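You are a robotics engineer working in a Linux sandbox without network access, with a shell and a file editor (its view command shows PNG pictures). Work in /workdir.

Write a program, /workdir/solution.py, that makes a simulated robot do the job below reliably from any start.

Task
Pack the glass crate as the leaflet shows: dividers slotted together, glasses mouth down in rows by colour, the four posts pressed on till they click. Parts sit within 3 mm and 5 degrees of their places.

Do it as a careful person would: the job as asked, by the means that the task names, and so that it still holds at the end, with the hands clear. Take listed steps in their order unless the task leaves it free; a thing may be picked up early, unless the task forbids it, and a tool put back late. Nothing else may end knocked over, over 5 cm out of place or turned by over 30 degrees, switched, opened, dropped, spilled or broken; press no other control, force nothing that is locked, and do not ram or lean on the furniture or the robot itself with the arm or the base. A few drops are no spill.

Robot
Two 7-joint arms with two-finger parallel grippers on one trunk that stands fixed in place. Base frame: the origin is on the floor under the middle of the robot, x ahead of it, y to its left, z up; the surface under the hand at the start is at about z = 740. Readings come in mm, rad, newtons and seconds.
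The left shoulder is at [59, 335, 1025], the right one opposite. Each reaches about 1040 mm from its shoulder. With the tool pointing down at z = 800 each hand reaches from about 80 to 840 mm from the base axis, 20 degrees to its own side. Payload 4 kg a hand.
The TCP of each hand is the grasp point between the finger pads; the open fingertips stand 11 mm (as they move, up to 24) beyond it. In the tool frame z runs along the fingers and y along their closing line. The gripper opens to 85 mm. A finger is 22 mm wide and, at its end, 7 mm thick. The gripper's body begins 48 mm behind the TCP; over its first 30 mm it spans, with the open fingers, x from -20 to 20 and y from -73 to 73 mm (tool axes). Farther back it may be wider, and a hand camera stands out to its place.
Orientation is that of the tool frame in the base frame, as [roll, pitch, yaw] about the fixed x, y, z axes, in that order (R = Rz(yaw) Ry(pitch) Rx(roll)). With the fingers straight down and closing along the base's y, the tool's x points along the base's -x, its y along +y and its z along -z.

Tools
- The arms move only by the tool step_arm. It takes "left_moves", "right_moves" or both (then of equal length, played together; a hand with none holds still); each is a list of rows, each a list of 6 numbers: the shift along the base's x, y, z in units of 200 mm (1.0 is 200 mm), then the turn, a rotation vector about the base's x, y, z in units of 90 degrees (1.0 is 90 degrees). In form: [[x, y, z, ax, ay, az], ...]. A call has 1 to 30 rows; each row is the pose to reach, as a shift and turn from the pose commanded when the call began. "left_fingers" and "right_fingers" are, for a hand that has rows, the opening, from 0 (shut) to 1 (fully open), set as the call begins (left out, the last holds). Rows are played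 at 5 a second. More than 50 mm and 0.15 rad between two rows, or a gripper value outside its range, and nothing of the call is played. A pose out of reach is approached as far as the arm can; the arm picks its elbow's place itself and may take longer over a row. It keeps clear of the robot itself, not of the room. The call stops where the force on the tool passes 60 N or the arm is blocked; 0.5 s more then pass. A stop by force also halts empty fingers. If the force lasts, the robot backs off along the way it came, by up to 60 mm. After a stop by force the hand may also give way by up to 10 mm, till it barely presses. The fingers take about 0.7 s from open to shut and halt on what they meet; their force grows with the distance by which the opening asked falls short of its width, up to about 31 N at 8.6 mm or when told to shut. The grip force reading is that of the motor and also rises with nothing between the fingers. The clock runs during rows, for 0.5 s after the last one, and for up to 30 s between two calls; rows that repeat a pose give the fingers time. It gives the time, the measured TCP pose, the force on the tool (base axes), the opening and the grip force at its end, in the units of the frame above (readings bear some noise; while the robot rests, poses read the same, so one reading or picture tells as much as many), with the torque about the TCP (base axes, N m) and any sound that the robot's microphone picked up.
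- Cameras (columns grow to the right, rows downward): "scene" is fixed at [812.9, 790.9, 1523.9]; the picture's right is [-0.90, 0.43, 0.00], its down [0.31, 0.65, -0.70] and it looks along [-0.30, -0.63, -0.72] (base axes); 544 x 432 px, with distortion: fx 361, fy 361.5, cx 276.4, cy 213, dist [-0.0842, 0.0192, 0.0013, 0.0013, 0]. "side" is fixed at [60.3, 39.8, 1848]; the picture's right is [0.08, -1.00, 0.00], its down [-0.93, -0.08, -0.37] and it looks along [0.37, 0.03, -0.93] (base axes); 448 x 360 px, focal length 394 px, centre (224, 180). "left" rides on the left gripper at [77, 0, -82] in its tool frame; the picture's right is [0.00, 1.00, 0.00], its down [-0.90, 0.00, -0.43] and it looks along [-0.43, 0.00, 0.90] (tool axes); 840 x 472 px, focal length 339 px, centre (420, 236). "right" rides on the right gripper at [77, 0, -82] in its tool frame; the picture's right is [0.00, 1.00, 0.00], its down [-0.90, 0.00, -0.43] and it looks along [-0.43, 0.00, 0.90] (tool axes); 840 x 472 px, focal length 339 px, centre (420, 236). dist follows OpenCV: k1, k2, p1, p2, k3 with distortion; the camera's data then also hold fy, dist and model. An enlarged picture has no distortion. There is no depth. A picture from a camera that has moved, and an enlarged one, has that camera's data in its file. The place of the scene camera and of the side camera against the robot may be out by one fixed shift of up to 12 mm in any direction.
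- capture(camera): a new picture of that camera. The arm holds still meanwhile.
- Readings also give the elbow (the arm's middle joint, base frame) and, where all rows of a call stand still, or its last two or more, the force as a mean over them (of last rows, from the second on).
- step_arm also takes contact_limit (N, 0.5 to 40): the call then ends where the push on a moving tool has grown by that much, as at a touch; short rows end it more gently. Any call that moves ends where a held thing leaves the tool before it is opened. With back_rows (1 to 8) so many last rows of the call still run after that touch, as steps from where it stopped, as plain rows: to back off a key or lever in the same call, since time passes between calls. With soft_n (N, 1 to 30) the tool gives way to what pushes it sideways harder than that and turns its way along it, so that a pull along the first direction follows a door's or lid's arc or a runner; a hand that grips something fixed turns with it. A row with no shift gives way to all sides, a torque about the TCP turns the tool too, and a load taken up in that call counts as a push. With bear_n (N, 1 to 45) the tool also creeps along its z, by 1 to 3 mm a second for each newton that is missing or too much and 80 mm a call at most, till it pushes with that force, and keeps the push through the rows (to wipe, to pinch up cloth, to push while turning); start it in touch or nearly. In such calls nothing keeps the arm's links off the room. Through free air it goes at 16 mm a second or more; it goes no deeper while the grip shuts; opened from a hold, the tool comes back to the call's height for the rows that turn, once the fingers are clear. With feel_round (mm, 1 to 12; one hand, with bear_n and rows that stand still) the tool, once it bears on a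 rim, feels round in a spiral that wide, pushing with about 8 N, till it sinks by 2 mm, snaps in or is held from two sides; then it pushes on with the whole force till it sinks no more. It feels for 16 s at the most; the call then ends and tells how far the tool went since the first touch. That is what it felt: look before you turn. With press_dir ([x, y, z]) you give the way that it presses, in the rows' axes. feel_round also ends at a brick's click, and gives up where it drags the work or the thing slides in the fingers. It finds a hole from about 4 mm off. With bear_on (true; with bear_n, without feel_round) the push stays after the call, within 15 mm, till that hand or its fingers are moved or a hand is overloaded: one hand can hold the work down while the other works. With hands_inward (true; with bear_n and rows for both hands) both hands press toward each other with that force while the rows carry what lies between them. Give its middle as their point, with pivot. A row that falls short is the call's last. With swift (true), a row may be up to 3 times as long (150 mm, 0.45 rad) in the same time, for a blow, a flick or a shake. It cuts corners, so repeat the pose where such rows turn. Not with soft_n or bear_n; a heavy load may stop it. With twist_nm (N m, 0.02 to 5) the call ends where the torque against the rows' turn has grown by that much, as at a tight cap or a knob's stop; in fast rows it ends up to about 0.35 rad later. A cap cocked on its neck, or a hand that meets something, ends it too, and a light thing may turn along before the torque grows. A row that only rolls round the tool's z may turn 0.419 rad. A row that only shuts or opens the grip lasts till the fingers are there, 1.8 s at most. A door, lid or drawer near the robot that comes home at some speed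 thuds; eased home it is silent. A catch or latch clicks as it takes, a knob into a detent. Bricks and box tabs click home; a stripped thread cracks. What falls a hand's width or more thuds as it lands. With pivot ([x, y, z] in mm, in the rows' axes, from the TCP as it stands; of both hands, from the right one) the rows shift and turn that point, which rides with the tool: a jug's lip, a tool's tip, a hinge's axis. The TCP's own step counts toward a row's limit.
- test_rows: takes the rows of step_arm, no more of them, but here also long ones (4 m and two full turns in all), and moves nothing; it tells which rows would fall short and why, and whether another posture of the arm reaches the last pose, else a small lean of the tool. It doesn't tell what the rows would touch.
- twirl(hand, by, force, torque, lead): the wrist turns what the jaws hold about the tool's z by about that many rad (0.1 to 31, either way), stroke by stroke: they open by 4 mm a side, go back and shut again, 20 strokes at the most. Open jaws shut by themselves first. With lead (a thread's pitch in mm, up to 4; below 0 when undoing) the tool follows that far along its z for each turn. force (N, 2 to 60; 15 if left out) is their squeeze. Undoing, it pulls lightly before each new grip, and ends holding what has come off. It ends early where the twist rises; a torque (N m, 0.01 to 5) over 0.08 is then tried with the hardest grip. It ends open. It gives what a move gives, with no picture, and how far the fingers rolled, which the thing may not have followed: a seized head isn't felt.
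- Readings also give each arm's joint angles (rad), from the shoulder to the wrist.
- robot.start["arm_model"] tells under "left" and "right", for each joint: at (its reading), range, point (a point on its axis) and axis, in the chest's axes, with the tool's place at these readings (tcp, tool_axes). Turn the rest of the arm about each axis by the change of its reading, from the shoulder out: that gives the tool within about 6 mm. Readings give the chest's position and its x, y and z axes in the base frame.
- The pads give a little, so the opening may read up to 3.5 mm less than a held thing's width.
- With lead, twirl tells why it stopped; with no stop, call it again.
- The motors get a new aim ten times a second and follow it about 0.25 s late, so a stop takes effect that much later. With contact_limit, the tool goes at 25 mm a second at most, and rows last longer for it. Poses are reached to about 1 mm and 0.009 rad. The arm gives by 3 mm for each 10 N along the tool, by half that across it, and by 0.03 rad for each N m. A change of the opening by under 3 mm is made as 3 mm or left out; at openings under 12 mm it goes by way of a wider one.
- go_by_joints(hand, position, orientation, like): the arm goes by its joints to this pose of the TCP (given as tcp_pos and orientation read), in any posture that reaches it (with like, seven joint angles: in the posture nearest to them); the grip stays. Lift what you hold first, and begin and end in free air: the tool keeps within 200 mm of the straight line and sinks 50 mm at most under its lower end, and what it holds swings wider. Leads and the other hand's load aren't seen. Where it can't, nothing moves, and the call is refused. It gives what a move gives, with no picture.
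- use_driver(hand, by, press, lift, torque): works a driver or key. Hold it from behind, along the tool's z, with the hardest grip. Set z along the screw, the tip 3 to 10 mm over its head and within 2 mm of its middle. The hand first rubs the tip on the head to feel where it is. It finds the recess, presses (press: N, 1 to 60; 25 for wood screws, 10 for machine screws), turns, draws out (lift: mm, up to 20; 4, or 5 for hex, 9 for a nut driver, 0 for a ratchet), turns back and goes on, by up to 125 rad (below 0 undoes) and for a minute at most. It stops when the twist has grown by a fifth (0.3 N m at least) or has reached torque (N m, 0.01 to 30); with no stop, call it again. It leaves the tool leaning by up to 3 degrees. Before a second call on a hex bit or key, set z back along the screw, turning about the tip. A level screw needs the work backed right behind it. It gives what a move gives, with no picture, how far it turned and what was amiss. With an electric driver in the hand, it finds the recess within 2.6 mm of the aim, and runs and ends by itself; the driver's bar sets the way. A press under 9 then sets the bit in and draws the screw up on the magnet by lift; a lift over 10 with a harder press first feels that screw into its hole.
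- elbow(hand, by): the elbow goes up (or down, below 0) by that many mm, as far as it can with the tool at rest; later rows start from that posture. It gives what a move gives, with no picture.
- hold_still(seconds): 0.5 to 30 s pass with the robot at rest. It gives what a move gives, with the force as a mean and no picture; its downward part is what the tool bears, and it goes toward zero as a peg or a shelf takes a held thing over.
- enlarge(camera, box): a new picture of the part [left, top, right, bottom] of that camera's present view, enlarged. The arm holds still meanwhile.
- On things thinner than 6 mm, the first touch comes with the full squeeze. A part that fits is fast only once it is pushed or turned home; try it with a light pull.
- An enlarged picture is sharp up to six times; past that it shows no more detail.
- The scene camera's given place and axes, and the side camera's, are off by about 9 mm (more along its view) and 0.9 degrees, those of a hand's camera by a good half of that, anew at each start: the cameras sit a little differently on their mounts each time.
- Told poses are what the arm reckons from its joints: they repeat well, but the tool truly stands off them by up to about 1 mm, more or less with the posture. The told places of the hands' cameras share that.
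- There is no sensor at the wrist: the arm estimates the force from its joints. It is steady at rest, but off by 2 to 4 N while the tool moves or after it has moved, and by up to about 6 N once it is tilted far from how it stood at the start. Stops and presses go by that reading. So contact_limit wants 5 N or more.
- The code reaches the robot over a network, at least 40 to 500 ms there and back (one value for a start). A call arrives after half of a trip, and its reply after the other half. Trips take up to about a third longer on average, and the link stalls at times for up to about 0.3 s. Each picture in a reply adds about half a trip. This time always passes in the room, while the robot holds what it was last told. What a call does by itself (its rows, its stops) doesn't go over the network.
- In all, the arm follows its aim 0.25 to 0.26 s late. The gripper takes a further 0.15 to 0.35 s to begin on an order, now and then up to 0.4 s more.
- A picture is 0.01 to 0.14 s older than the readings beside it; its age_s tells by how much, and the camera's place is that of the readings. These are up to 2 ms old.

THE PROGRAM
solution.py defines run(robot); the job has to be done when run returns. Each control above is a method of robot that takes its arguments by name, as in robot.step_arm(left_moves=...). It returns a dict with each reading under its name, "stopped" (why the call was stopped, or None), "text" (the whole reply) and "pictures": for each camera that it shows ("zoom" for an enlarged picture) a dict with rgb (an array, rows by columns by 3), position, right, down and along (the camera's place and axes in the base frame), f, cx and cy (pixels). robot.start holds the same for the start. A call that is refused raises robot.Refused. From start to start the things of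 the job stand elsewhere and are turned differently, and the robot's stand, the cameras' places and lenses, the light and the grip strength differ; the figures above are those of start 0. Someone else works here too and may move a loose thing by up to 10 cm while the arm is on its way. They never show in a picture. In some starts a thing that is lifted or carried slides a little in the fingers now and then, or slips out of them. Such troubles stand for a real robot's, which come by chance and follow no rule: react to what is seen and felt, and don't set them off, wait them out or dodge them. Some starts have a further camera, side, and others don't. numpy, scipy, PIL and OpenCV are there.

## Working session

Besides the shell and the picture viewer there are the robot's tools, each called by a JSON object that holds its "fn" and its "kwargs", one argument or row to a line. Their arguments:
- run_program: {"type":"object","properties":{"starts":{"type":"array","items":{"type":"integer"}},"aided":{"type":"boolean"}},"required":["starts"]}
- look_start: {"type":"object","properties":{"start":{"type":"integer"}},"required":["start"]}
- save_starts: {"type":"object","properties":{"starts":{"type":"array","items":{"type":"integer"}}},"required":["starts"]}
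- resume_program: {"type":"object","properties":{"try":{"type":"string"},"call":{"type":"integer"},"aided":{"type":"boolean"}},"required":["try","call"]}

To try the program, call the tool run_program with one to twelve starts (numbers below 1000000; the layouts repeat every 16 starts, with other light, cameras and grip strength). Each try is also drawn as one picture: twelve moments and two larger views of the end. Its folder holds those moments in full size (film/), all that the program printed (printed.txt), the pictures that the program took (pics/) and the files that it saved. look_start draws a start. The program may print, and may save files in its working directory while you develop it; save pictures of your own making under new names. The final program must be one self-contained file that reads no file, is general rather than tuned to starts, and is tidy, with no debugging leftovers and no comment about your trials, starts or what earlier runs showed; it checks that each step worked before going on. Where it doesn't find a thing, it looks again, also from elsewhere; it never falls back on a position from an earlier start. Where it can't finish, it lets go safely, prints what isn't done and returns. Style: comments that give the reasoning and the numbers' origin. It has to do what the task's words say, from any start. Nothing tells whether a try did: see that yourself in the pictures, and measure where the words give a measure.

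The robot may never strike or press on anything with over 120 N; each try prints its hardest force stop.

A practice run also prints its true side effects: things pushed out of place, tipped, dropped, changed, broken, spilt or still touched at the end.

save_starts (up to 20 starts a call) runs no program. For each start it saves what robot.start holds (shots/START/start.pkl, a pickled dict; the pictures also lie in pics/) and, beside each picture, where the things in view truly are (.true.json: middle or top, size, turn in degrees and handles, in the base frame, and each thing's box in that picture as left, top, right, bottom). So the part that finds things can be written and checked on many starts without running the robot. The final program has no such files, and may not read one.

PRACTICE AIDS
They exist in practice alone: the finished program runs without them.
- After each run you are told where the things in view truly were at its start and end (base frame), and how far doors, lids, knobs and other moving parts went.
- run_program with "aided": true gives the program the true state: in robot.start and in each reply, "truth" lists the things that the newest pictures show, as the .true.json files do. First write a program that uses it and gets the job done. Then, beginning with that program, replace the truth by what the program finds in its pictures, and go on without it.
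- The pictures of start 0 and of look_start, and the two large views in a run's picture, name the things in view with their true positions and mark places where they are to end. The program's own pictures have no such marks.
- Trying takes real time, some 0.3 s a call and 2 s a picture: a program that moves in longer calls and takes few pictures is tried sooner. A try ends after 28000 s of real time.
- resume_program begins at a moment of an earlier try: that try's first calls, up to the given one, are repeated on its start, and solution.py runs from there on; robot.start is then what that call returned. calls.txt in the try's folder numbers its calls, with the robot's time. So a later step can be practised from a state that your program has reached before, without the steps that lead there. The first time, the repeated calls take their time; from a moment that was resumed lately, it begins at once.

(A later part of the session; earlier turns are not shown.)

{"fn": "run_program", "kwargs": {
  "starts": [240,241,242,243,244,245,246,247,248,249,250,251]
}}

```text
start 240: the program ran to its end; ended at 929 s after 517 calls; force stops 0; side effects: none; picture: runs/034_start240/film.png
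truly, at the start (base frame, mm): glass crate middle [470.0, 57.0, 768.0], turned 2.0 degrees; white divider middle [473.0, 340.0, 766.0], turned -94.0 degrees; black divider middle [583.0, 332.0, 766.0], turned -94.0 degrees; white divider middle [418.0, 344.0, 766.0], turned -94.0 degrees; black divider middle [528.0, 336.0, 766.0], turned -94.0 degrees; green glass middle [337.0, -124.0, 781.0], turned -113.0 degrees; green glass middle [440.0, -313.0, 781.0], turned -90.0 degrees; green glass middle [690.0, -284.0, 773.0], turned -149.0 degrees; orange glass middle [340.0, -313.0, 781.0], turned -90.0 degrees; orange glass middle [440.0, -137.0, 781.0], turned -90.0 degrees; orange glass middle [540.0, -137.0, 781.0], turned -90.0 degrees; blue glass middle [340.0, -225.0, 781.0], turned -90.0 degrees; blue glass middle [440.0, -225.0, 781.0], turned -90.0 degrees; blue glass middle [509.0, -321.0, 781.0], turned -94.0 degrees; stacking post middle [392.0, 432.0, 759.0], turned 108.0 degrees; stacking post middle [374.0, 356.0, 759.0], turned -83.0 degrees
truly, at the end (base frame, mm): glass crate middle [470.0, 57.0, 768.0], turned 2.0 degrees; white divider middle [438.0, 56.0, 765.0], turned 92.0 degrees; black divider middle [469.0, 89.0, 765.0], turned -178.0 degrees; white divider middle [503.0, 58.0, 765.0], turned 92.0 degrees; black divider middle [471.0, 24.0, 765.0], turned -178.0 degrees; green glass middle [532.0, 123.0, 780.0], turned -21.0 degrees; green glass middle [468.0, 120.0, 780.0], turned -28.0 degrees; green glass middle [404.0, 119.0, 780.0], turned -103.0 degrees; orange glass middle [534.0, 58.0, 780.0], turned -164.0 degrees; orange glass middle [406.0, 55.0, 780.0], turned -89.0 degrees; orange glass middle [469.0, 57.0, 780.0],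 turned -58.0 degrees; blue glass middle [536.0, -5.0, 780.0], turned -59.0 degrees; blue glass middle [472.0, -7.0, 780.0], turned -43.0 degrees; blue glass middle [409.0, -9.0, 780.0], turned -47.0 degrees; stacking post middle [367.0, -52.0, 808.0], turned 60.0 degrees; stacking post middle [361.0, 160.0, 808.0], turned 52.0 degrees
The crate is packed.

start 241: the program ran to its end; ended at 1108 s after 514 calls; force stops 0; side effects: none; picture: runs/034_start241/film.png
truly, at the start (base frame, mm): glass crate middle [413.0, -106.0, 768.0], turned -91.0 degrees; white divider middle [418.0, 232.0, 766.0], turned -83.0 degrees; black divider middle [527.0, 246.0, 766.0], turned -83.0 degrees; white divider middle [364.0, 225.0, 766.0], turned -83.0 degrees; black divider middle [473.0, 239.0, 766.0], turned -83.0 degrees; green glass middle [263.0, -293.0, 781.0], turned -90.0 degrees; green glass middle [363.0, -469.0, 781.0], turned -90.0 degrees; green glass middle [492.0, -382.0, 781.0], turned -5.0 degrees; orange glass middle [263.0, -469.0, 781.0], turned -90.0 degrees; orange glass middle [379.0, -277.0, 781.0], turned 106.0 degrees; orange glass middle [588.0, -272.0, 773.0], turned 3.0 degrees; blue glass middle [263.0, -381.0, 781.0], turned -90.0 degrees; blue glass middle [363.0, -381.0, 781.0], turned -90.0 degrees; blue glass middle [463.0, -469.0, 781.0], turned -90.0 degrees; stacking post middle [316.0, 333.0, 759.0], turned -112.0 degrees; stacking post middle [266.0, 278.0, 759.0], turned 98.0 degrees
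truly, at the end (base frame, mm): glass crate middle [413.0, -106.0, 768.0], turned -91.0 degrees; white divider middle [414.0, -74.0, 765.0], turned -1.0 degrees; black divider middle [446.0, -107.0, 765.0], turned -91.0 degrees; white divider middle [413.0, -138.0, 765.0], turned -1.0 degrees; black divider middle [380.0, -104.0, 765.0], turned -91.0 degrees; green glass middle [476.0, -172.0, 780.0], turned -31.0 degrees; green glass middle [477.0, -108.0, 780.0], turned 43.0 degrees; green glass middle [479.0, -43.0, 780.0], turned 38.0 degrees; orange glass middle [412.0, -170.0, 780.0], turned 29.0 degrees; orange glass middle [413.0, -106.0, 780.0], turned -121.0 degrees; orange glass middle [414.0, -42.0, 780.0], turned 65.0 degrees; blue glass middle [348.0, -168.0, 780.0], turned 119.0 degrees; blue glass middle [349.0, -104.0, 780.0], turned 86.0 degrees; blue glass middle [350.0, -40.0, 780.0], turned -31.0 degrees; stacking post middle [305.0, -210.0, 808.0], turned 55.0 degrees; stacking post middle [309.0, 2.0, 808.0], turned -133.0 degrees
Setback: the red post isn't where it was.
The crate is packed.

start 242: the program ran to its end; ended at 1040 s after 583 calls; force stops 0; side effects: none; picture: runs/034_start242/film.png
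truly, at the start (base frame, mm): glass crate middle [538.0, 65.0, 768.0], turned -8.0 degrees; white divider middle [560.0, 363.0, 766.0], turned -87.0 degrees; black divider middle [669.0, 369.0, 766.0], turned -87.0 degrees; white divider middle [505.0, 361.0, 766.0], turned -87.0 degrees; black divider middle [615.0, 366.0, 766.0], turned -87.0 degrees; green glass middle [411.0, -143.0, 781.0], turned -179.0 degrees; green glass middle [610.0, -389.0, 773.0], turned 170.0 degrees; green glass middle [640.0, -225.0, 781.0], turned -90.0 degrees; orange glass middle [439.0, -387.0, 773.0], turned 131.0 degrees; orange glass middle [540.0, -137.0, 781.0], turned -90.0 degrees; orange glass middle [640.0, -137.0, 781.0], turned -90.0 degrees; blue glass middle [452.0, -251.0, 781.0], turned -91.0 degrees; blue glass middle [565.0, -228.0, 781.0], turned 23.0 degrees; blue glass middle [863.0, -226.0, 773.0], turned -130.0 degrees; stacking post middle [347.0, 515.0, 751.0], turned 134.0 degrees; stacking post middle [409.0, 347.0, 759.0], turned 110.0 degrees
truly, at the end (base frame, mm): glass crate middle [538.0, 65.0, 768.0], turned -8.0 degrees; white divider middle [570.0, 60.0, 765.0], turned 82.0 degrees; black divider middle [534.0, 33.0, 765.0], turned 172.0 degrees; white divider middle [506.0, 69.0, 765.0], turned 82.0 degrees; black divider middle [543.0, 97.0, 765.0], turned -8.0 degrees; green glass middle [482.0, 138.0, 780.0], turned -172.0 degrees; green glass middle [610.0, 121.0, 780.0], turned -108.0 degrees; green glass middle [546.0, 130.0, 780.0], turned -68.0 degrees; orange glass middle [600.0, 56.0, 780.0], turned -120.0 degrees; orange glass middle [537.0, 66.0, 780.0], turned -68.0 degrees; orange glass middle [474.0, 74.0, 780.0],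 turned -82.0 degrees; blue glass middle [592.0, -8.0, 780.0], turned -87.0 degrees; blue glass middle [465.0, 10.0, 780.0], turned 45.0 degrees; blue glass middle [529.0, 4.0, 780.0], turned -35.0 degrees; stacking post middle [447.0, 185.0, 808.0], turned -83.0 degrees; stacking post middle [628.0, -54.0, 808.0], turned -133.0 degrees
Setback: the orange glass slipped out of the fingers.
Setback: the blue glass slipped out of the fingers.
The crate is packed.

start 243: the program ran to its end; ended at 993 s after 530 calls; force stops 0; side effects: none; picture: runs/034_start243/film.png
truly, at the start (base frame, mm): glass crate middle [517.0, 9.0, 768.0], turned -90.0 degrees; white divider middle [551.0, 339.0, 766.0], turned -95.0 degrees; black divider middle [660.0, 330.0, 766.0], turned -95.0 degrees; white divider middle [496.0, 343.0, 766.0], turned -95.0 degrees; black divider middle [605.0, 335.0, 766.0], turned -95.0 degrees; green glass middle [428.0, -208.0, 781.0], turned -88.0 degrees; green glass middle [532.0, -381.0, 781.0], turned -88.0 degrees; green glass middle [748.0, -127.0, 773.0], turned -103.0 degrees; orange glass middle [432.0, -384.0, 781.0], turned -88.0 degrees; orange glass middle [528.0, -205.0, 781.0], turned -88.0 degrees; orange glass middle [628.0, -203.0, 781.0], turned -88.0 degrees; blue glass middle [419.0, -303.0, 781.0], turned 54.0 degrees; blue glass middle [530.0, -293.0, 781.0], turned -88.0 degrees; blue glass middle [660.0, -347.0, 781.0], turned 56.0 degrees; stacking post middle [407.0, 444.0, 759.0], turned -70.0 degrees; stacking post middle [439.0, 356.0, 759.0], turned 6.0 degrees
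truly, at the end (base frame, mm): glass crate middle [517.0, 11.0, 768.0], turned -89.0 degrees; white divider middle [518.0, -21.0, 765.0], turned -178.0 degrees; black divider middle [550.0, 12.0, 765.0], turned 91.0 degrees; white divider middle [516.0, 43.0, 765.0], turned -178.0 degrees; black divider middle [485.0, 10.0, 765.0], turned 91.0 degrees; green glass middle [581.0, 13.0, 780.0], turned -73.0 degrees; green glass middle [579.0, 78.0, 780.0], turned -72.0 degrees; green glass middle [583.0, -51.0, 780.0], turned -57.0 degrees; orange glass middle [519.0, -53.0, 780.0], turned -27.0 degrees; orange glass middle [515.0, 75.0, 780.0], turned -42.0 degrees; orange glass middle [516.0, 10.0, 780.0], turned -57.0 degrees; blue glass middle [454.0, -54.0, 780.0], turned 70.0 degrees; blue glass middle [453.0, 10.0, 780.0], turned -57.0 degrees; blue glass middle [451.0, 74.0, 780.0], turned 103.0 degrees; stacking post middle [621.0, 120.0, 808.0], turned 65.0 degrees; stacking post middle [409.0, 114.0, 808.0], turned 95.0 degrees
The crate is packed.

start 244: the program ran to its end; ended at 854 s after 494 calls; force stops 0; side effects: none; picture: runs/034_start244/film.png
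truly, at the start (base frame, mm): glass crate middle [501.0, 82.0, 768.0], turned 4.0 degrees; white divider middle [572.0, 375.0, 766.0], turned -97.0 degrees; black divider middle [681.0, 363.0, 766.0], turned -97.0 degrees; white divider middle [517.0, 382.0, 766.0], turned -97.0 degrees; black divider middle [626.0, 369.0, 766.0], turned -97.0 degrees; green glass middle [465.0, -128.0, 781.0], turned -86.0 degrees; green glass middle [611.0, -389.0, 773.0], turned 5.0 degrees; green glass middle [762.0, -250.0, 773.0], turned 152.0 degrees; orange glass middle [478.0, -304.0, 781.0], turned -86.0 degrees; orange glass middle [565.0, -121.0, 781.0], turned -86.0 degrees; orange glass middle [754.0, -147.0, 773.0], turned -161.0 degrees; blue glass middle [471.0, -216.0, 781.0], turned -86.0 degrees; blue glass middle [571.0, -209.0, 781.0], turned -86.0 degrees; blue glass middle [677.0, -289.0, 781.0], turned -86.0 degrees; stacking post middle [438.0, 497.0, 759.0], turned -176.0 degrees; stacking post middle [451.0, 419.0, 768.0], turned -97.0 degrees
truly, at the end (base frame, mm): glass crate middle [501.0, 82.0, 768.0], turned 4.0 degrees; white divider middle [534.0, 83.0, 765.0], turned 94.0 degrees; black divider middle [500.0, 114.0, 765.0], turned -177.0 degrees; white divider middle [469.0, 80.0, 765.0], turned 94.0 degrees; black divider middle [504.0, 49.0, 765.0], turned -176.0 degrees; green glass middle [433.0, 141.0, 780.0], turned -68.0 degrees; green glass middle [498.0, 146.0, 780.0], turned 53.0 degrees; green glass middle [561.0, 150.0, 780.0], turned -159.0 degrees; orange glass middle [437.0, 77.0, 780.0], turned -53.0 degrees; orange glass middle [501.0, 82.0, 780.0], turned -67.0 degrees; orange glass middle [564.0, 86.0, 780.0], turned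 -157.0 degrees; blue glass middle [441.0, 13.0, 780.0], turned -53.0 degrees; blue glass middle [506.0, 17.0, 780.0], turned -38.0 degrees; blue glass middle [569.0, 22.0, 780.0], turned -127.0 degrees; stacking post middle [614.0, -17.0, 808.0], turned -122.0 degrees; stacking post middle [402.0, -31.0, 808.0], turned -122.0 degrees
The crate is packed.

start 245: the program ran to its end; ended at 1187 s after 586 calls; force stops 0; side effects: none; picture: runs/034_start245/film.png
truly, at the start (base frame, mm): glass crate middle [417.0, 114.0, 768.0], turned -85.0 degrees; white divider middle [455.0, 414.0, 766.0], turned -91.0 degrees; black divider middle [565.0, 413.0, 766.0], turned -91.0 degrees; white divider middle [400.0, 415.0, 766.0], turned -91.0 degrees; black divider middle [510.0, 414.0, 766.0], turned -91.0 degrees; green glass middle [329.0, -84.0, 781.0], turned -139.0 degrees; green glass middle [439.0, -281.0, 781.0], turned -96.0 degrees; green glass middle [547.0, -203.0, 781.0], turned -96.0 degrees; orange glass middle [339.0, -271.0, 781.0], turned -96.0 degrees; orange glass middle [456.0, -106.0, 781.0], turned -96.0 degrees; orange glass middle [556.0, -116.0, 781.0], turned -96.0 degrees; blue glass middle [348.0, -183.0, 781.0], turned -96.0 degrees; blue glass middle [418.0, -184.0, 781.0], turned 176.0 degrees; blue glass middle [538.0, -291.0, 781.0], turned -96.0 degrees; stacking post middle [394.0, 575.0, 751.0], turned 73.0 degrees; stacking post middle [331.0, 446.0, 768.0], turned -91.0 degrees
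truly, at the end (base frame, mm): glass crate middle [417.0, 114.0, 768.0], turned -84.0 degrees; white divider middle [414.0, 146.0, 765.0], turned -174.0 degrees; black divider middle [449.0, 116.0, 765.0], turned 96.0 degrees; white divider middle [421.0, 81.0, 765.0], turned -175.0 degrees; black divider middle [385.0, 110.0, 765.0], turned 95.0 degrees; green glass middle [488.0, 56.0, 780.0], turned -118.0 degrees; green glass middle [480.0, 119.0, 780.0], turned -61.0 degrees; green glass middle [475.0, 184.0, 780.0], turned -104.0 degrees; orange glass middle [423.0, 50.0, 780.0], turned -150.0 degrees; orange glass middle [410.0, 178.0, 780.0], turned -61.0 degrees; orange glass middle [417.0, 114.0, 780.0], turned -75.0 degrees; blue glass middle [359.0, 44.0, 780.0], turned 34.0 degrees; blue glass middle [353.0, 107.0, 780.0], turned 177.0 degrees; blue glass middle [347.0, 171.0, 780.0], turned -31.0 degrees; stacking post middle [512.0, 230.0, 808.0], turned 160.0 degrees; stacking post middle [301.0, 209.0, 808.0], turned -146.0 degrees
Setback: the white divider slipped out of the fingers.
Setback: the green glass isn't where it was.
The crate is packed.

start 246: the program ran to its end; ended at 1076 s after 514 calls; force stops 0; side effects: none; picture: runs/034_start246/film.png
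truly, at the start (base frame, mm): glass crate middle [435.0, -60.0, 768.0], turned -93.0 degrees; white divider middle [451.0, 294.0, 766.0], turned -90.0 degrees; black divider middle [561.0, 294.0, 766.0], turned -90.0 degrees; white divider middle [396.0, 295.0, 766.0], turned -90.0 degrees; black divider middle [506.0, 294.0, 766.0], turned -90.0 degrees; green glass middle [323.0, -246.0, 781.0], turned 69.0 degrees; green glass middle [435.0, -438.0, 781.0], turned -96.0 degrees; green glass middle [567.0, -355.0, 781.0], turned -167.0 degrees; orange glass middle [357.0, -432.0, 781.0], turned 160.0 degrees; orange glass middle [455.0, -277.0, 781.0], turned 179.0 degrees; orange glass middle [552.0, -273.0, 781.0], turned -96.0 degrees; blue glass middle [344.0, -341.0, 781.0], turned -96.0 degrees; blue glass middle [467.0, -360.0, 781.0], turned -97.0 degrees; blue glass middle [549.0, -438.0, 781.0], turned -86.0 degrees; stacking post middle [347.0, 410.0, 759.0], turned -99.0 degrees; stacking post middle [327.0, 325.0, 768.0], turned -90.0 degrees
truly, at the end (base frame, mm): glass crate middle [435.0, -60.0, 768.0], turned -93.0 degrees; white divider middle [437.0, -29.0, 765.0], turned -3.0 degrees; black divider middle [468.0, -62.0, 765.0], turned -93.0 degrees; white divider middle [433.0, -93.0, 765.0], turned -3.0 degrees; black divider middle [404.0, -59.0, 765.0], turned -93.0 degrees; green glass middle [496.0, -128.0, 780.0], turned -114.0 degrees; green glass middle [498.0, -64.0, 780.0], turned -54.0 degrees; green glass middle [504.0, 0.0, 780.0], turned -140.0 degrees; orange glass middle [432.0, -125.0, 780.0], turned -128.0 degrees; orange glass middle [439.0, 2.0, 780.0], turned -140.0 degrees; orange glass middle [436.0, -61.0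, 780.0], turned -55.0 degrees; blue glass middle [368.0, -121.0, 780.0], turned 141.0 degrees; blue glass middle [370.0, -58.0, 780.0], turned -71.0 degrees; blue glass middle [375.0, 8.0, 780.0], turned -30.0 degrees; stacking post middle [535.0, -172.0, 808.0], turned -122.0 degrees; stacking post middle [335.0, 51.0, 808.0], turned 177.0 degrees
Setback: the fingers didn't close on the orange glass.
The crate is packed.

start 247: the program ran to its end; ended at 1190 s after 587 calls; force stops 0; side effects: gc glass20 on the floor; picture: runs/034_start247/film.png
truly, at the start (base frame, mm): glass crate middle [613.0, 84.0, 768.0], turned 175.0 degrees; white divider middle [605.0, 375.0, 766.0], turned -90.0 degrees; black divider middle [715.0, 375.0, 766.0], turned -90.0 degrees; white divider middle [550.0, 375.0, 766.0], turned -90.0 degrees; black divider middle [660.0, 375.0, 766.0], turned -90.0 degrees; green glass middle [477.0, -165.0, 781.0], turned -84.0 degrees; green glass middle [596.0, -329.0, 781.0], turned -84.0 degrees; green glass middle [663.0, -228.0, 781.0], turned -135.0 degrees; orange glass middle [512.0, -325.0, 781.0], turned 170.0 degrees; orange glass middle [576.0, -154.0, 781.0], turned -84.0 degrees; orange glass middle [676.0, -143.0, 781.0], turned -84.0 degrees; blue glass middle [487.0, -252.0, 781.0], turned -84.0 degrees; blue glass middle [586.0, -241.0, 781.0], turned -84.0 degrees; blue glass middle [850.0, -238.0, 773.0], turned -19.0 degrees; stacking post middle [474.0, 443.0, 759.0], turned 134.0 degrees; stacking post middle [452.0, 406.0, 759.0], turned 25.0 degrees
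truly, at the end (base frame, mm): glass crate middle [613.0, 84.0, 768.0], turned 175.0 degrees; white divider middle [581.0, 87.0, 765.0], turned 85.0 degrees; black divider middle [610.0, 52.0, 765.0], turned -5.0 degrees; white divider middle [645.0, 81.0, 765.0], turned 85.0 degrees; black divider middle [616.0, 116.0, 765.0], turned 175.0 degrees; green glass middle [544.0, 26.0, 780.0], turned -58.0 degrees; green glass middle [607.0, 21.0, 780.0], turned -28.0 degrees; green glass middle [672.0, 15.0, 780.0], turned -95.0 degrees; orange glass middle [550.0, 89.0, 780.0], turned -45.0 degrees; orange glass middle [612.0, 84.0, 780.0], turned -59.0 degrees; orange glass middle [677.0, 79.0, 780.0], turned -43.0 degrees; blue glass middle [234.0, -265.0, 25.0], turned 157.0 degrees; blue glass middle [618.0, 148.0, 780.0], turned -13.0 degrees; blue glass middle [683.0, 143.0, 780.0], turned 52.0 degrees; stacking post middle [474.0, 443.0, 759.0], turned 134.0 degrees; stacking post middle [452.0, 406.0, 759.0], turned 25.0 degrees
Setback: the black divider slipped out of the fingers.
Setback: the blue glass slipped out of the fingers.
Setback: no blue glass was found that can be taken.
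Setback: no blue glass was found that can be taken.
Setback: no blue glass was found that can be taken.
Setback: no blue glass was found that can be taken.
Setback: no blue glass was found that can be taken.
Giving up: a step failed 6 times over.
Not done: blue glass not packed, red post not packed, red post not packed, red post not packed, red post not packed.

start 248: the program ran to its end; ended at 955 s after 512 calls; force stops 0; side effects: none; picture: runs/034_start248/film.png
truly, at the start (base frame, mm): glass crate middle [596.0, -23.0, 768.0], turned -89.0 degrees; white divider middle [605.0, 281.0, 766.0], turned -81.0 degrees; black divider middle [714.0, 299.0, 766.0], turned -81.0 degrees; white divider middle [551.0, 272.0, 766.0], turned -81.0 degrees; black divider middle [660.0, 290.0, 766.0], turned -81.0 degrees; green glass middle [464.0, -242.0, 781.0], turned -85.0 degrees; green glass middle [552.0, -426.0, 781.0], turned -87.0 degrees; green glass middle [843.0, -374.0, 773.0], turned 155.0 degrees; orange glass middle [479.0, -418.0, 781.0], turned -85.0 degrees; orange glass middle [574.0, -225.0, 781.0], turned -31.0 degrees; orange glass middle [678.0, -256.0, 781.0], turned -136.0 degrees; blue glass middle [500.0, -329.0, 781.0], turned 13.0 degrees; blue glass middle [571.0, -321.0, 781.0], turned -85.0 degrees; blue glass middle [679.0, -400.0, 781.0], turned -85.0 degrees; stacking post middle [484.0, 361.0, 759.0], turned -110.0 degrees; stacking post middle [493.0, 320.0, 759.0], turned 158.0 degrees
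truly, at the end (base frame, mm): glass crate middle [596.0, -23.0, 768.0], turned -89.0 degrees; white divider middle [595.0, 9.0, 765.0], turned 1.0 degrees; black divider middle [628.0, -22.0, 765.0], turned -89.0 degrees; white divider middle [596.0, -55.0, 765.0], turned 1.0 degrees; black divider middle [563.0, -23.0, 765.0], turned -89.0 degrees; green glass middle [659.0, -23.0, 780.0], turned -9.0 degrees; green glass middle [660.0, 41.0, 780.0], turned -57.0 degrees; green glass middle [661.0, -87.0, 780.0], turned -159.0 degrees; orange glass middle [596.0, -23.0, 780.0], turned -24.0 degrees; orange glass middle [595.0, 41.0, 780.0], turned 14.0 degrees; orange glass middle [597.0, -87.0, 780.0], turned -43.0 degrees; blue glass middle [531.0, 40.0, 780.0], turned 59.0 degrees; blue glass middle [531.0, -24.0, 780.0], turned -54.0 degrees; blue glass middle [533.0, -88.0, 780.0], turned -39.0 degrees; stacking post middle [703.0, -128.0, 808.0], turned 142.0 degrees; stacking post middle [489.0, 82.0, 808.0], turned 107.0 degrees
Setback: the orange glass isn't where it was.
The crate is packed.

start 249: the program ran to its end; ended at 1032 s after 563 calls; force stops 0; side effects: none; picture: runs/034_start249/film.png
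truly, at the start (base frame, mm): glass crate middle [522.0, 25.0, 768.0], turned -92.0 degrees; white divider middle [516.0, 305.0, 766.0], turned -93.0 degrees; black divider middle [626.0, 298.0, 766.0], turned -93.0 degrees; white divider middle [461.0, 308.0, 766.0], turned -93.0 degrees; black divider middle [571.0, 302.0, 766.0], turned -93.0 degrees; green glass middle [403.0, -173.0, 781.0], turned -34.0 degrees; green glass middle [490.0, -363.0, 781.0], turned -90.0 degrees; green glass middle [569.0, -268.0, 781.0], turned 89.0 degrees; orange glass middle [365.0, -360.0, 781.0], turned 91.0 degrees; orange glass middle [490.0, -187.0, 781.0], turned -90.0 degrees; orange glass middle [721.0, -176.0, 773.0], turned -70.0 degrees; blue glass middle [390.0, -275.0, 781.0], turned -90.0 degrees; blue glass middle [490.0, -275.0, 781.0], turned -90.0 degrees; blue glass middle [717.0, -268.0, 773.0], turned 111.0 degrees; stacking post middle [399.0, 533.0, 751.0], turned 114.0 degrees; stacking post middle [396.0, 322.0, 759.0], turned -14.0 degrees
truly, at the end (base frame, mm): glass crate middle [521.0, 26.0, 768.0], turned -93.0 degrees; white divider middle [520.0, -7.0, 765.0], turned -3.0 degrees; black divider middle [553.0, 24.0, 765.0], turned -93.0 degrees; white divider middle [523.0, 57.0, 765.0], turned -3.0 degrees; black divider middle [490.0, 27.0, 765.0], turned -93.0 degrees; green glass middle [582.0, -41.0, 780.0], turned -22.0 degrees; green glass middle [585.0, 23.0, 780.0], turned -63.0 degrees; green glass middle [588.0, 87.0, 780.0], turned 147.0 degrees; orange glass middle [518.0, -38.0, 780.0], turned -77.0 degrees; orange glass middle [524.0, 89.0, 780.0], turned -48.0 degrees; orange glass middle [521.0, 26.0, 780.0], turned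 -42.0 degrees; blue glass middle [457.0, 29.0, 780.0], turned -3.0 degrees; blue glass middle [460.0, 92.0, 780.0], turned -63.0 degrees; blue glass middle [454.0, -36.0, 780.0], turned -132.0 degrees; stacking post middle [410.0, -76.0, 808.0], turned 112.0 degrees; stacking post middle [632.0, 127.0, 808.0], turned -148.0 degrees
Setback: the white divider slipped out of the fingers.
Setback: the crate wasn't seen where it had been.
The crate is packed.

start 250: the program ran to its end; ended at 1173 s after 562 calls; force stops 0; side effects: none; picture: runs/034_start250/film.png
truly, at the start (base frame, mm): glass crate middle [419.0, 109.0, 768.0], turned -84.0 degrees; white divider middle [476.0, 473.0, 766.0], turned -93.0 degrees; black divider middle [585.0, 468.0, 766.0], turned -93.0 degrees; white divider middle [421.0, 475.0, 766.0], turned -93.0 degrees; black divider middle [530.0, 470.0, 766.0], turned -93.0 degrees; green glass middle [328.0, -123.0, 781.0], turned -91.0 degrees; green glass middle [452.0, -291.0, 781.0], turned -31.0 degrees; green glass middle [669.0, -210.0, 773.0], turned 171.0 degrees; orange glass middle [350.0, -293.0, 781.0], turned 171.0 degrees; orange glass middle [413.0, -133.0, 781.0], turned -44.0 degrees; orange glass middle [625.0, -120.0, 773.0], turned -96.0 degrees; blue glass middle [327.0, -211.0, 781.0], turned -91.0 degrees; blue glass middle [427.0, -212.0, 781.0], turned -91.0 degrees; blue glass middle [533.0, -262.0, 781.0], turned -92.0 degrees; stacking post middle [319.0, 558.0, 759.0], turned -93.0 degrees; stacking post middle [272.0, 509.0, 751.0], turned 175.0 degrees
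truly, at the end (base frame, mm): glass crate middle [419.0, 109.0, 768.0], turned -84.0 degrees; white divider middle [416.0, 141.0, 765.0], turned -174.0 degrees; black divider middle [451.0, 112.0, 765.0], turned 95.0 degrees; white divider middle [422.0, 77.0, 765.0], turned 6.0 degrees; black divider middle [387.0, 105.0, 765.0], turned 96.0 degrees; green glass middle [489.0, 52.0, 780.0], turned -10.0 degrees; green glass middle [483.0, 115.0, 780.0], turned 4.0 degrees; green glass middle [477.0, 180.0, 780.0], turned -153.0 degrees; orange glass middle [425.0, 46.0, 780.0], turned 117.0 degrees; orange glass middle [412.0, 172.0, 780.0], turned -9.0 degrees; orange glass middle [419.0, 110.0, 780.0], turned -61.0 degrees; blue glass middle [362.0, 39.0, 780.0], turned 110.0 degrees; blue glass middle [355.0, 103.0, 780.0], turned -70.0 degrees; blue glass middle [349.0, 167.0, 780.0], turned -55.0 degrees; stacking post middle [535.0, 14.0, 808.0], turned -140.0 degrees; stacking post middle [324.0, -6.0, 808.0], turned 115.0 degrees
Setback: the white divider isn't where it was.
The crate is packed.

start 251: the program ran to its end; ended at 972 s after 530 calls; force stops 0; side effects: none; picture: runs/034_start251/film.png
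truly, at the start (base frame, mm): glass crate middle [495.0, 113.0, 768.0], turned -94.0 degrees; white divider middle [506.0, 422.0, 766.0], turned -91.0 degrees; black divider middle [616.0, 420.0, 766.0], turned -91.0 degrees; white divider middle [451.0, 423.0, 766.0], turned -91.0 degrees; black divider middle [561.0, 421.0, 766.0], turned -91.0 degrees; green glass middle [381.0, -116.0, 781.0], turned -95.0 degrees; green glass middle [475.0, -312.0, 781.0], turned 170.0 degrees; green glass middle [580.0, -160.0, 781.0], turned -4.0 degrees; orange glass middle [348.0, -272.0, 781.0], turned -13.0 degrees; orange glass middle [470.0, -115.0, 781.0], turned 133.0 degrees; orange glass middle [712.0, -115.0, 773.0], turned 122.0 degrees; blue glass middle [373.0, -204.0, 781.0], turned -95.0 degrees; blue glass middle [483.0, -205.0, 781.0], turned -62.0 degrees; blue glass middle [587.0, -272.0, 781.0], turned 52.0 degrees; stacking post middle [349.0, 535.0, 759.0], turned -101.0 degrees; stacking post middle [389.0, 431.0, 759.0], turned -69.0 degrees
truly, at the end (base frame, mm): glass crate middle [494.0, 113.0, 768.0], turned -94.0 degrees; white divider middle [493.0, 81.0, 765.0], turned 176.0 degrees; black divider middle [527.0, 111.0, 765.0], turned 86.0 degrees; white divider middle [496.0, 146.0, 765.0], turned 176.0 degrees; black divider middle [462.0, 115.0, 765.0], turned 86.0 degrees; green glass middle [554.0, 44.0, 780.0], turned -84.0 degrees; green glass middle [560.0, 109.0, 780.0], turned 151.0 degrees; green glass middle [564.0, 172.0, 780.0], turned 78.0 degrees; orange glass middle [490.0, 50.0, 780.0], turned 132.0 degrees; orange glass middle [495.0, 113.0, 780.0], turned 143.0 degrees; orange glass middle [499.0, 177.0, 780.0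], turned 163.0 degrees; blue glass middle [426.0, 55.0, 780.0], turned -9.0 degrees; blue glass middle [431.0, 118.0, 780.0], turned -51.0 degrees; blue glass middle [436.0, 182.0, 780.0], turned 168.0 degrees; stacking post middle [593.0, 0.0, 808.0], turned -150.0 degrees; stacking post middle [381.0, 15.0, 808.0], turned -118.0 degrees
Setback: the green glass isn't where it was.
The crate is packed.
```

```bash
cd /workdir; ls runs/034_start247 runs/034_start247/film; wc -l runs/034_start247/calls.txt; grep -n -i "slip\|thud\|left the\|leaves" runs/034_start247/calls.txt | cut -c1-260 | head; head -3 runs/034_start247/calls.txt | cut -c1-300
```

```text
runs/034_start247:
calls.txt
film
film.png
pics
printed.txt
solution.py

runs/034_start247/film:
00_0s.png
01_48s.png
02_85s.png
03_143s.png
04_203s.png
05_284s.png
06_396s.png
07_544s.png
08_711s.png
09_883s.png
10_1040s.png
11_1190s.png
587 runs/034_start247/calls.txt
1 0.2 s capture
2 1.7 s step_arm
3 9.6 s go_by_joints
```

View /workdir/runs/034_start247/film.png

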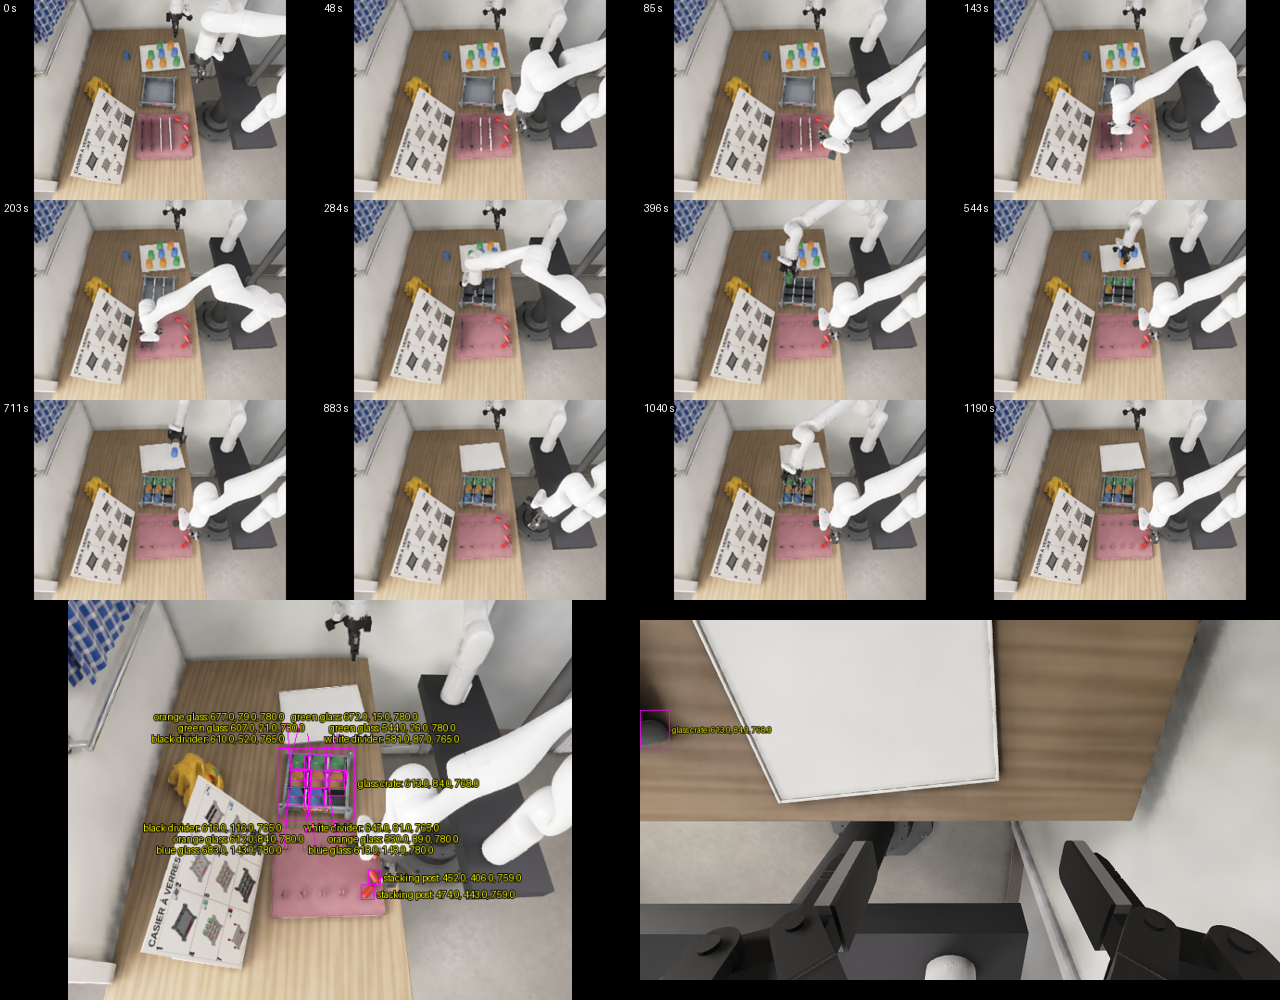

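```bash
cd /workdir && cat dev/p6_hand.py
```

```text
# ---------------------------------------------------------------------------
# Moving a hand
# ---------------------------------------------------------------------------
UPPER_ARM, FOREARM = 421.0, 314.0
TRAVEL_HEIGHT = 900.0       # a held glass hangs 64 mm lower and still clears the others
DIVIDER_TRAVEL_HEIGHT = 866.0       # it hangs 45 mm lower and meets nothing over 800 high
LONGEST_CALL = 22           # rows; they turn by under half a turn, which a rotation vector can hold
SHARES = np.linspace(0, 1, 41)      # of a way, at which it is checked
PARKED = {"left": np.array([460.0, 420.0, 950.0]), "right": np.array([480.0, -350.0, 950.0])}


class Dropped(Setback):
    """What the hand held has left it, at `place`."""

    def __init__(self, part, place):
        super().__init__(f"the {part.name} slipped out of the fingers")
        self.place = place


class OutOfReach(Setback):
    """The arm couldn't get where it was sent."""


def stand_of(axes):
    """A tool's stand as a yaw about its own axis and a lean (a rotation vector) from straight down."""
    along = axes[:, 2]
    lean = unit(np.cross(along, UP)) * angle_between(along, -UP)
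    return bearing(-turned_by(-lean) @ axes[:, 0]), lean


def raised_elbow(wrist):
    """The elbow at its highest for this place of the wrist, both from the shoulder."""
    distance, out = np.linalg.norm(wrist), unit(wrist)
    foot = min((distance ** 2 + UPPER_ARM ** 2 - FOREARM ** 2) / (2 * distance), UPPER_ARM)
    return foot * out + np.sqrt(UPPER_ARM ** 2 - foot ** 2) * unit(UP - out[2] * out)


def gentle_shares(rows):
    """How far along a move of this many full rows each row is, with short ones at both ends."""
    pace = np.r_[0.4, np.ones(int(np.ceil(rows)) - 1), 0.7, 0.3] if rows > 1 else np.array([0.6, 0.4])
    return np.cumsum(pace) / pace.sum()


def hand_boxes(opening):
    """The half of the hand at +y, as boxes (lowest and highest corner) in the tool frame."""
    half, tip = opening / 2, fingertip(opening)
    return np.array([((-11, half, tip - 38), (11, half + 7, tip)),               # pad
                     ((-9, half + 7, tip - 45), (9, half + 14, tip - 10)),       # its back
                     ((-16, half, tip - 60), (16, half + 24, tip - 34)),         # knuckle
                     ((-20, 0, -78), (20, half + 36, tip - 48)),                 # links
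                     ((-40, 0, -150), (40, 45, -78)),                            # body
                     ((-57, 0, -125), (-30, 25, -85)),                           # cable box
                     ((55, 0, -170), (103, 48, -82)),                            # camera
                     ((-48, 0, -330), (60, 48, -150))])                          # wrist


def hand_skin(tcp, axes, opening, count=2):
    """For each of the hand's boxes and each side, count x count x count points that span it."""
    boxes, shares = hand_boxes(opening), box_corners(*[np.linspace(0, 1, count)] * 3)
    points = boxes[:, :1] + shares * (boxes[:, 1:] - boxes[:, :1])
    return np.stack([points, points * [1, -1, 1]], axis=1) @ axes.T + tcp


def hand_clearance(tcp, axes, opening, points, most=15.0):
    """The distance, up to `most`, from the hand to the nearest of these points."""
    boxes = hand_boxes(opening)
    local = (points - tcp) @ axes
    local[:, 1] = np.abs(local[:, 1])
    local = local[np.all((local > boxes.min(axis=(0, 1)) - most) & (local < boxes.max(axis=(0, 1)) + most), axis=1)]
    outside = np.maximum(boxes[:, None, 0] - local, local - boxes[:, None, 1])
    distances = np.linalg.norm(np.maximum(outside, 0), axis=-1) + np.minimum(outside.max(axis=-1), 0)
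    return distances.min(initial=most)


class Hand:
    """One arm with its gripper and camera."""

    def __init__(self, robot, side):
        self.robot, self.side = robot, side
        self.mount = np.zeros(6)
        self.cast = np.zeros(2)     # of its camera's colours
        self.held = None            # the part in the fingers, in the tool's frame
        self.grasp = None           # how it was taken
        self.wall = -1e4            # the y of a wall beside this arm
        self.clicks = 0
        self.read(robot.start)

    def read(self, reply):
        self.reply = reply
        self.tcp = np.array(reply[self.side + "_tcp_pos"], float)
        self.axes = Rotation.from_euler("xyz", reply[self.side + "_orientation"]).as_matrix()
        self.opening = reply[self.side + "_width"]
        self.force = np.array(reply[self.side + "_force"], float)  #D
        self.joints, self.elbow = reply[self.side + "_joint angles"], reply[self.side + "_elbow"]
        self.yaw, self.lean = stand_of(self.axes)
        self.clicks += any(line.startswith("heard") and ("snap" in line or "click" in line)
                           for line in reply["text"].splitlines())
        if self.held and (self.opening < self.grasp.width / 2 or "held thing left" in (reply.get("stopped") or "")):
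            part, self.held = self.held, None
            raise Dropped(part, self.tcp)
        return reply

    @property
    def carried(self):
        """The held part in the base frame."""
        return self.held.out_of(self.tcp, self.axes)

    @property
    def travel_height(self):
        return DIVIDER_TRAVEL_HEIGHT if self.held and self.held.kind == "divider" else TRAVEL_HEIGHT

    @property
    def inward(self):
        """The level direction from the TCP to the shoulder."""
        return heading(bearing(SHOULDER[self.side] - self.tcp))

    def middle_yaw(self, place):
        """Amid the wrist's one turn of travel the camera looks back at the shoulder."""
        return bearing(np.asarray(place) - SHOULDER[self.side]) + 180.0

    def wrist(self, place, axes):
        """From the shoulder to the wrist joint."""
        return np.asarray(place) - WRIST_BACK * axes[:, 2] - SHOULDER[self.side]

    def bend_and_roll(self, place, axes):
        """The last two joints with the elbow up, from how the forearm lies in the tool's frame."""
        reach = self.wrist(place, axes)
        forearm = (reach - raised_elbow(reach)) @ axes
        return angle_between(forearm, UP), bearing(forearm)

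    def strain(self, place, axes):
        """How awkward a pose is: near 0 well inside the arm's range, 1 or more at its limits."""
        reach = self.wrist(place, axes)
        distance = np.linalg.norm(reach)
        if not 250 < distance < UPPER_ARM + FOREARM:
            return 9.0
        bend, roll = np.abs(self.bend_and_roll(place, axes))
        wrist, camera = SHOULDER[self.side] + reach, place + axes @ CAMERA_PLACE
        # The elbow folds to 243 mm. The wrist rolls by 175 degrees and bends by 117; nearly straight
        # it may flip. It keeps some 60 mm from the base's axis and the wall, and 160 from the other shoulder.
        return max((distance - 660) / 55, (340 - distance) / 65, (bend - 95) / 17, (35 - bend) / 35,
                   (roll - 130) / 40, np.sqrt(roll / 1800),
                   (190 - apart(wrist, (0, 0))) / 80, (self.wall + 130 - min(wrist[1], camera[1])) / 50,
                   (290 - apart(wrist, SHOULDER[self.side] * [1, -1, 1])) / 80)

    @property
    def wound_up(self):
        """Whether the shoulder or the wrist has gone over into its mirror posture. That reaches
        the same poses, but meets the stops of the rolling joints."""
        return max(np.abs(self.joints[0:5:2])) > 1.5 or self.joints[5] < 0.3

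    def go_by_joints(self, place):
        """To this place, pointing down, with the elbow up and the rolling joints amid their
        travel. Tells whether the robot found a way."""
        try:
            self.read(self.robot.go_by_joints(hand=self.side, position=place.tolist(), orientation=[np.pi, 0.0, 0.0],
                                              like=[0.0, 0.1, 0.0, 1.5, 0.0, 1.5, 0.0]))
        except self.robot.Refused:
            return False
        return True

    def turn_wrist(self, angles):
        """Takes the wrist's three joints straight to these angles, by just under the 0.15 rad of a row."""
        now = np.array(self.joints[4:])
        line = np.linspace(now, angles, int(np.abs(angles - now).sum() / 0.14) + 2)
        stands = Rotation.from_euler("ZYZ", line * [1, -1, 1]).as_matrix()
        self.play_freely([(self.tcp + WRIST_BACK * (axes - self.axes)[:, 2], axes)
                          for axes in self.axes @ stands[0].T @ stands[1:]])

    def unwind(self):
        """Brings the arm into its usual posture, high over its parking place."""
        home = np.r_[PARKED[self.side][:2], 1090.0]
        with contextlib.suppress(OutOfReach):
            self.rise(home[2])
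        if self.go_by_joints(home):
            return
        with contextlib.suppress(OutOfReach):
            self.go(home * [1, 0.7, 1], tool_axes(180))         # room for the hand to swing
        if self.joints[5] < 0:
            # By joints the robot won't take a loaded wrist through its straight posture. Rows do,
            # if they cross it sideways, where the elbow can't swing out to avoid it.
            self.turn_wrist([np.copysign(1.5, self.joints[4]), -0.4, 0.0])
            self.turn_wrist([self.joints[4], 0.5, self.joints[6]])
            print('   wrist turned over', self.joints)  #D
        if not self.go_by_joints(home):
            self.go(home, tool_axes(180))

    def park(self):
        if self.wound_up:
            self.unwind()
        self.rise()
        if apart(self.tcp, PARKED[self.side]) > 60 or np.linalg.norm(self.lean) > 10:
            self.go(PARKED[self.side], tool_axes(180))

    def play(self, poses, opening=None, **options):
        """One call of step_arm. The rows are counted from the pose as read, while the robot
        counts from the pose last commanded: that takes out what the last move left over."""
        rows = [[*((place - self.tcp) / 200).tolist(),
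                 *(Rotation.from_matrix(axes @ self.axes.T).as_rotvec(degrees=True) / 90).tolist()]
                for place, axes in poses]
        options[self.side + "_moves"] = rows
        if opening is not None:
            options[self.side + "_fingers"] = float(np.clip(opening / FULLY_OPEN, 0, 1))
        try:
            return self.read(self.robot.step_arm(**options))
        except self.robot.Refused as refusal:
            raise Setback(f"a move of the {self.side} arm was refused ({refusal})") from None

    def play_freely(self, poses, opening=None):
        for first in range(0, len(poses), LONGEST_CALL):
            reply = self.play(poses[first:first + LONGEST_CALL], opening)
            if reply["stopped"] or "out of reach" in reply["text"]:
                raise OutOfReach(f"the {self.side} arm didn't get there ({reply['stopped'] or 'out of reach'})")

    def route(self, place, axes, righted=False):
        """The pose as a function of the share of the way from here to there. The TCP goes straight,
        but bends outward where the wrist would pass closer to the shoulder than the elbow folds.
        A righted tool loses its lean halfway."""
        yaw, lean = stand_of(axes)
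        turn = wrapped(yaw - self.yaw)
        nearest = min(300.0, *(np.hypot(*self.wrist(*end)[:2]) for end in ((self.tcp, self.axes), (place, axes))))

        def pose(share):
            leaning = (self.lean + share * (lean - self.lean)) * (1 - righted * np.sin(np.pi * share))
            turned = turned_by(leaning) @ tool_axes(self.yaw + share * turn)
            point = self.tcp + share * (place - self.tcp)
            out = self.wrist(point, turned) * [1, 1, 0]
            return point + unit(out) * max(0.0, nearest - np.linalg.norm(out)), turned

        if np.linalg.norm(place - self.tcp) > 100 or abs(turn) + np.linalg.norm(lean - self.lean) > 30:
            # The hand turns the long way round where the short one would take the wrist past its stop.
            rolls = np.array([self.bend_and_roll(*pose(share))[1] for share in SHARES])
            turn -= 360 * np.round((rolls[0] + wrapped(np.diff(rolls)).sum()) / 360)
        return pose

    def path(self, place, axes):
        """Poses from here to there that start and end gently. A wrist that comes within 25 degrees
        of straight may flip, so on a long way the tool is righted where that helps."""
        routes = pose, righted = self.route(place, axes), self.route(place, axes, righted=True)
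        bend, righted_bend = (min(self.bend_and_roll(*route(share))[0] for share in SHARES) for route in routes)
        if apart(place, self.tcp) > 100 and bend < 25 and righted_bend > max(18, bend):
            pose = righted
        points, stands = map(np.array, zip(*map(pose, SHARES)))
        # A row may go 50 mm and turn by 8.6 degrees; a load is carried more gently.
        ways = np.linalg.norm(np.diff(points, axis=0), axis=1) / (30.0 if self.held else 45.0)
        turns = np.degrees(Rotation.from_matrix(stands[1:] @ stands[:-1].transpose(0, 2, 1)).magnitude()) / 7.5
        rows = np.r_[0, np.cumsum(np.maximum(ways, turns) + 1e-6)]
        return [pose(share) for share in np.interp(gentle_shares(rows[-1]) * rows[-1], rows, SHARES)]

    def go(self, place, axes, opening=None, rest=0):
        """A move through free air. The elbow, 65 mm in radius, follows the hand toward the wall by
        0.7 of its way, and swings out by up to 14 mm more a row as the hand turns. So near the wall
        the move goes in stretches, with the elbow raised between."""
        poses = self.path(np.array(place, float), axes)
        poses += poses[-1:] * rest
        while poses:
            upright = SHOULDER[self.side] + raised_elbow(self.wrist(self.tcp, self.axes))
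            if self.elbow[1] < min(self.wall + 200, upright[1] - 25):
                print('   elbow', np.round(self.elbow), upright.round(), self.wall)  #D
                with contextlib.suppress(self.robot.Refused):
                    self.read(self.robot.elbow(hand=self.side, by=float(upright[2] - self.elbow[2] + 20)))
                print('      ->', np.round(self.elbow))  #D
            swings = [14 * row + 0.7 * max(0.0, self.tcp[1] - pose[0][1]) for row, pose in enumerate(poses, 1)]
            rows = int(np.clip(np.sum(self.elbow[1] - np.maximum.accumulate(swings) > self.wall + 85), 4, LONGEST_CALL))
            self.play_freely(poses[:rows], opening)
            del poses[:rows]

    def pose_at(self, place, axes):
        """Like `go`, and then takes out what is left: moves end up to 1 mm and 0.5 degrees off."""
        self.go(place, axes, rest=2)
        if np.linalg.norm(self.tcp - place) > 0.5:
            self.go(place, axes, rest=1)

    def shift(self, way, step):
        self.play_freely([(self.tcp + share * way, self.axes) for share in gentle_shares(np.linalg.norm(way) / step)])

    def rise(self, height=None):
        way = (height or self.travel_height) - self.tcp[2]
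        if way > 1:
            self.shift(way * UP, 30.0 if self.held else 45.0)

    def back_off(self):
        """Goes up, slowly at first. Where the robot's own body or the arm's length bars that way,
        it gives up half of its lean or draws in a little, whichever strains it less."""
        try:
            if self.tcp[2] < self.travel_height - 40:
                self.shift(30 * UP, 10.0)
            self.rise()
        except OutOfReach:
            poses = [(self.tcp + 30 * UP, turned_by(self.lean / 2) @ tool_axes(self.yaw)),
                     (self.tcp + 30 * (UP + self.inward), self.axes)]
            self.go(*min(poses, key=lambda pose: self.strain(*pose)))
            self.rise()

    def travel(self, place, axes, opening=None):
        """Up, across and down to `place`."""
        self.rise()
        self.go([place[0], place[1], max(place[2], self.travel_height)], axes, opening)
        self.go(place, axes, rest=2)

    def feel(self, way, limit=8.0, step=2.5):
        """Goes by `way` and tells whether a touch stopped it. The arm follows 0.25 s late and
        gives 0.3 mm a newton, so each mm of `step` adds up to 4 N to a touch."""
        places = np.linspace(self.tcp, self.tcp + way, int(np.linalg.norm(way) / step) + 2)[1:]
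        for part in np.array_split(places, (len(places) + 29) // 30):
            if self.play([(place, self.axes) for place in part], contact_limit=limit)["stopped"]:
                return True
        return False

    def press(self, push):
        """Presses straight down. The arm gives 0.3 mm a newton, and as it gives its joints carry
        the hand outward by a quarter of that, which the way is slanted to make up for."""
        self.feel((0.3 * push + 7) * (0.25 * self.inward - UP), push, 1.0)

    def feel_round(self, width, push):
        """Searches in a spiral for the way down, and pushes on when it has found it."""
        self.play([(self.tcp, self.axes)] * 2, bear_n=push, feel_round=width, press_dir=[0.0, 0.0, -1.0])

    def grip(self, opening):
        self.play([(self.tcp, self.axes)] * 2, opening)

    def close_on(self, grasp):
        """Shuts the fingers, and checks by their opening that the part is between them."""
        self.grip(0)
        print('   gripped', self.opening, self.tcp - grasp.tcp, self.force)  #D
        if abs(self.opening - grasp.width) > min(4.0, grasp.width / 2):
            self.grip(grasp.width + grasp.play)
            raise Setback(f"the fingers didn't close on the {grasp.part.name}")
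        self.grasp, self.held = grasp, grasp.part.within(self.tcp, self.axes)
        self.held.origin[1] += grasp.held.middle[1] - self.held.middle[1]      # the fingers centre it

    def let_go(self, wider, away=45.0 * UP):
        """Opens the fingers and leaves the part, which it returns as it was left."""
        part, self.held = self.carried, None
        self.grip(max(self.opening, self.grasp.width) + wider)
        self.shift(away, 15.0)
        return part

    def look(self):
        picture = balanced(self.robot.capture(camera=self.side)["pictures"][self.side], self.cast)
        return View(picture, self.tcp, self.axes, self.opening, self.mount).veil_fingers()

    def look_from(self, eye, axes):
        """Brings the camera to `eye` and takes a picture once the arm is at rest."""
        self.rise()
        self.go(eye - axes @ CAMERA_PLACE, axes, None if self.held else FULLY_OPEN, rest=2)
        view = self.look()
        if self.held:
            view.veil(self.carried.skin())
        return view

    def look_at(self, place, height, yaw, back, obstacles=np.zeros((0, 3))):
        """A picture of a place on the table from about `height` over it and `back` before it,
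        from the pose near this one that suits the arm best."""
        over, options = np.r_[place[:2], TABLE + height], []
        turns, tilts = range(-30, 31, 10), (0, -10, 10, -20, 20)
        for turn, tilt, higher, nearer in itertools.product(turns, tilts, (0, 70), range(0, 181, 60)):
            eye = over + higher * UP - back * heading(yaw) + nearer * heading(self.middle_yaw(over))
            axes = tool_axes(yaw + turn, tilt)
            tcp = eye - axes @ CAMERA_PLACE
            options.append((4 * self.strain(tcp, axes) ** 2 + abs(turn) / 60 + abs(tilt) / 30 + higher / 50 + nearer / 25
                            + 15 - hand_clearance(tcp, axes, FULLY_OPEN, obstacles), (eye, axes)))
        return self.look_from(*cheapest(options))
```

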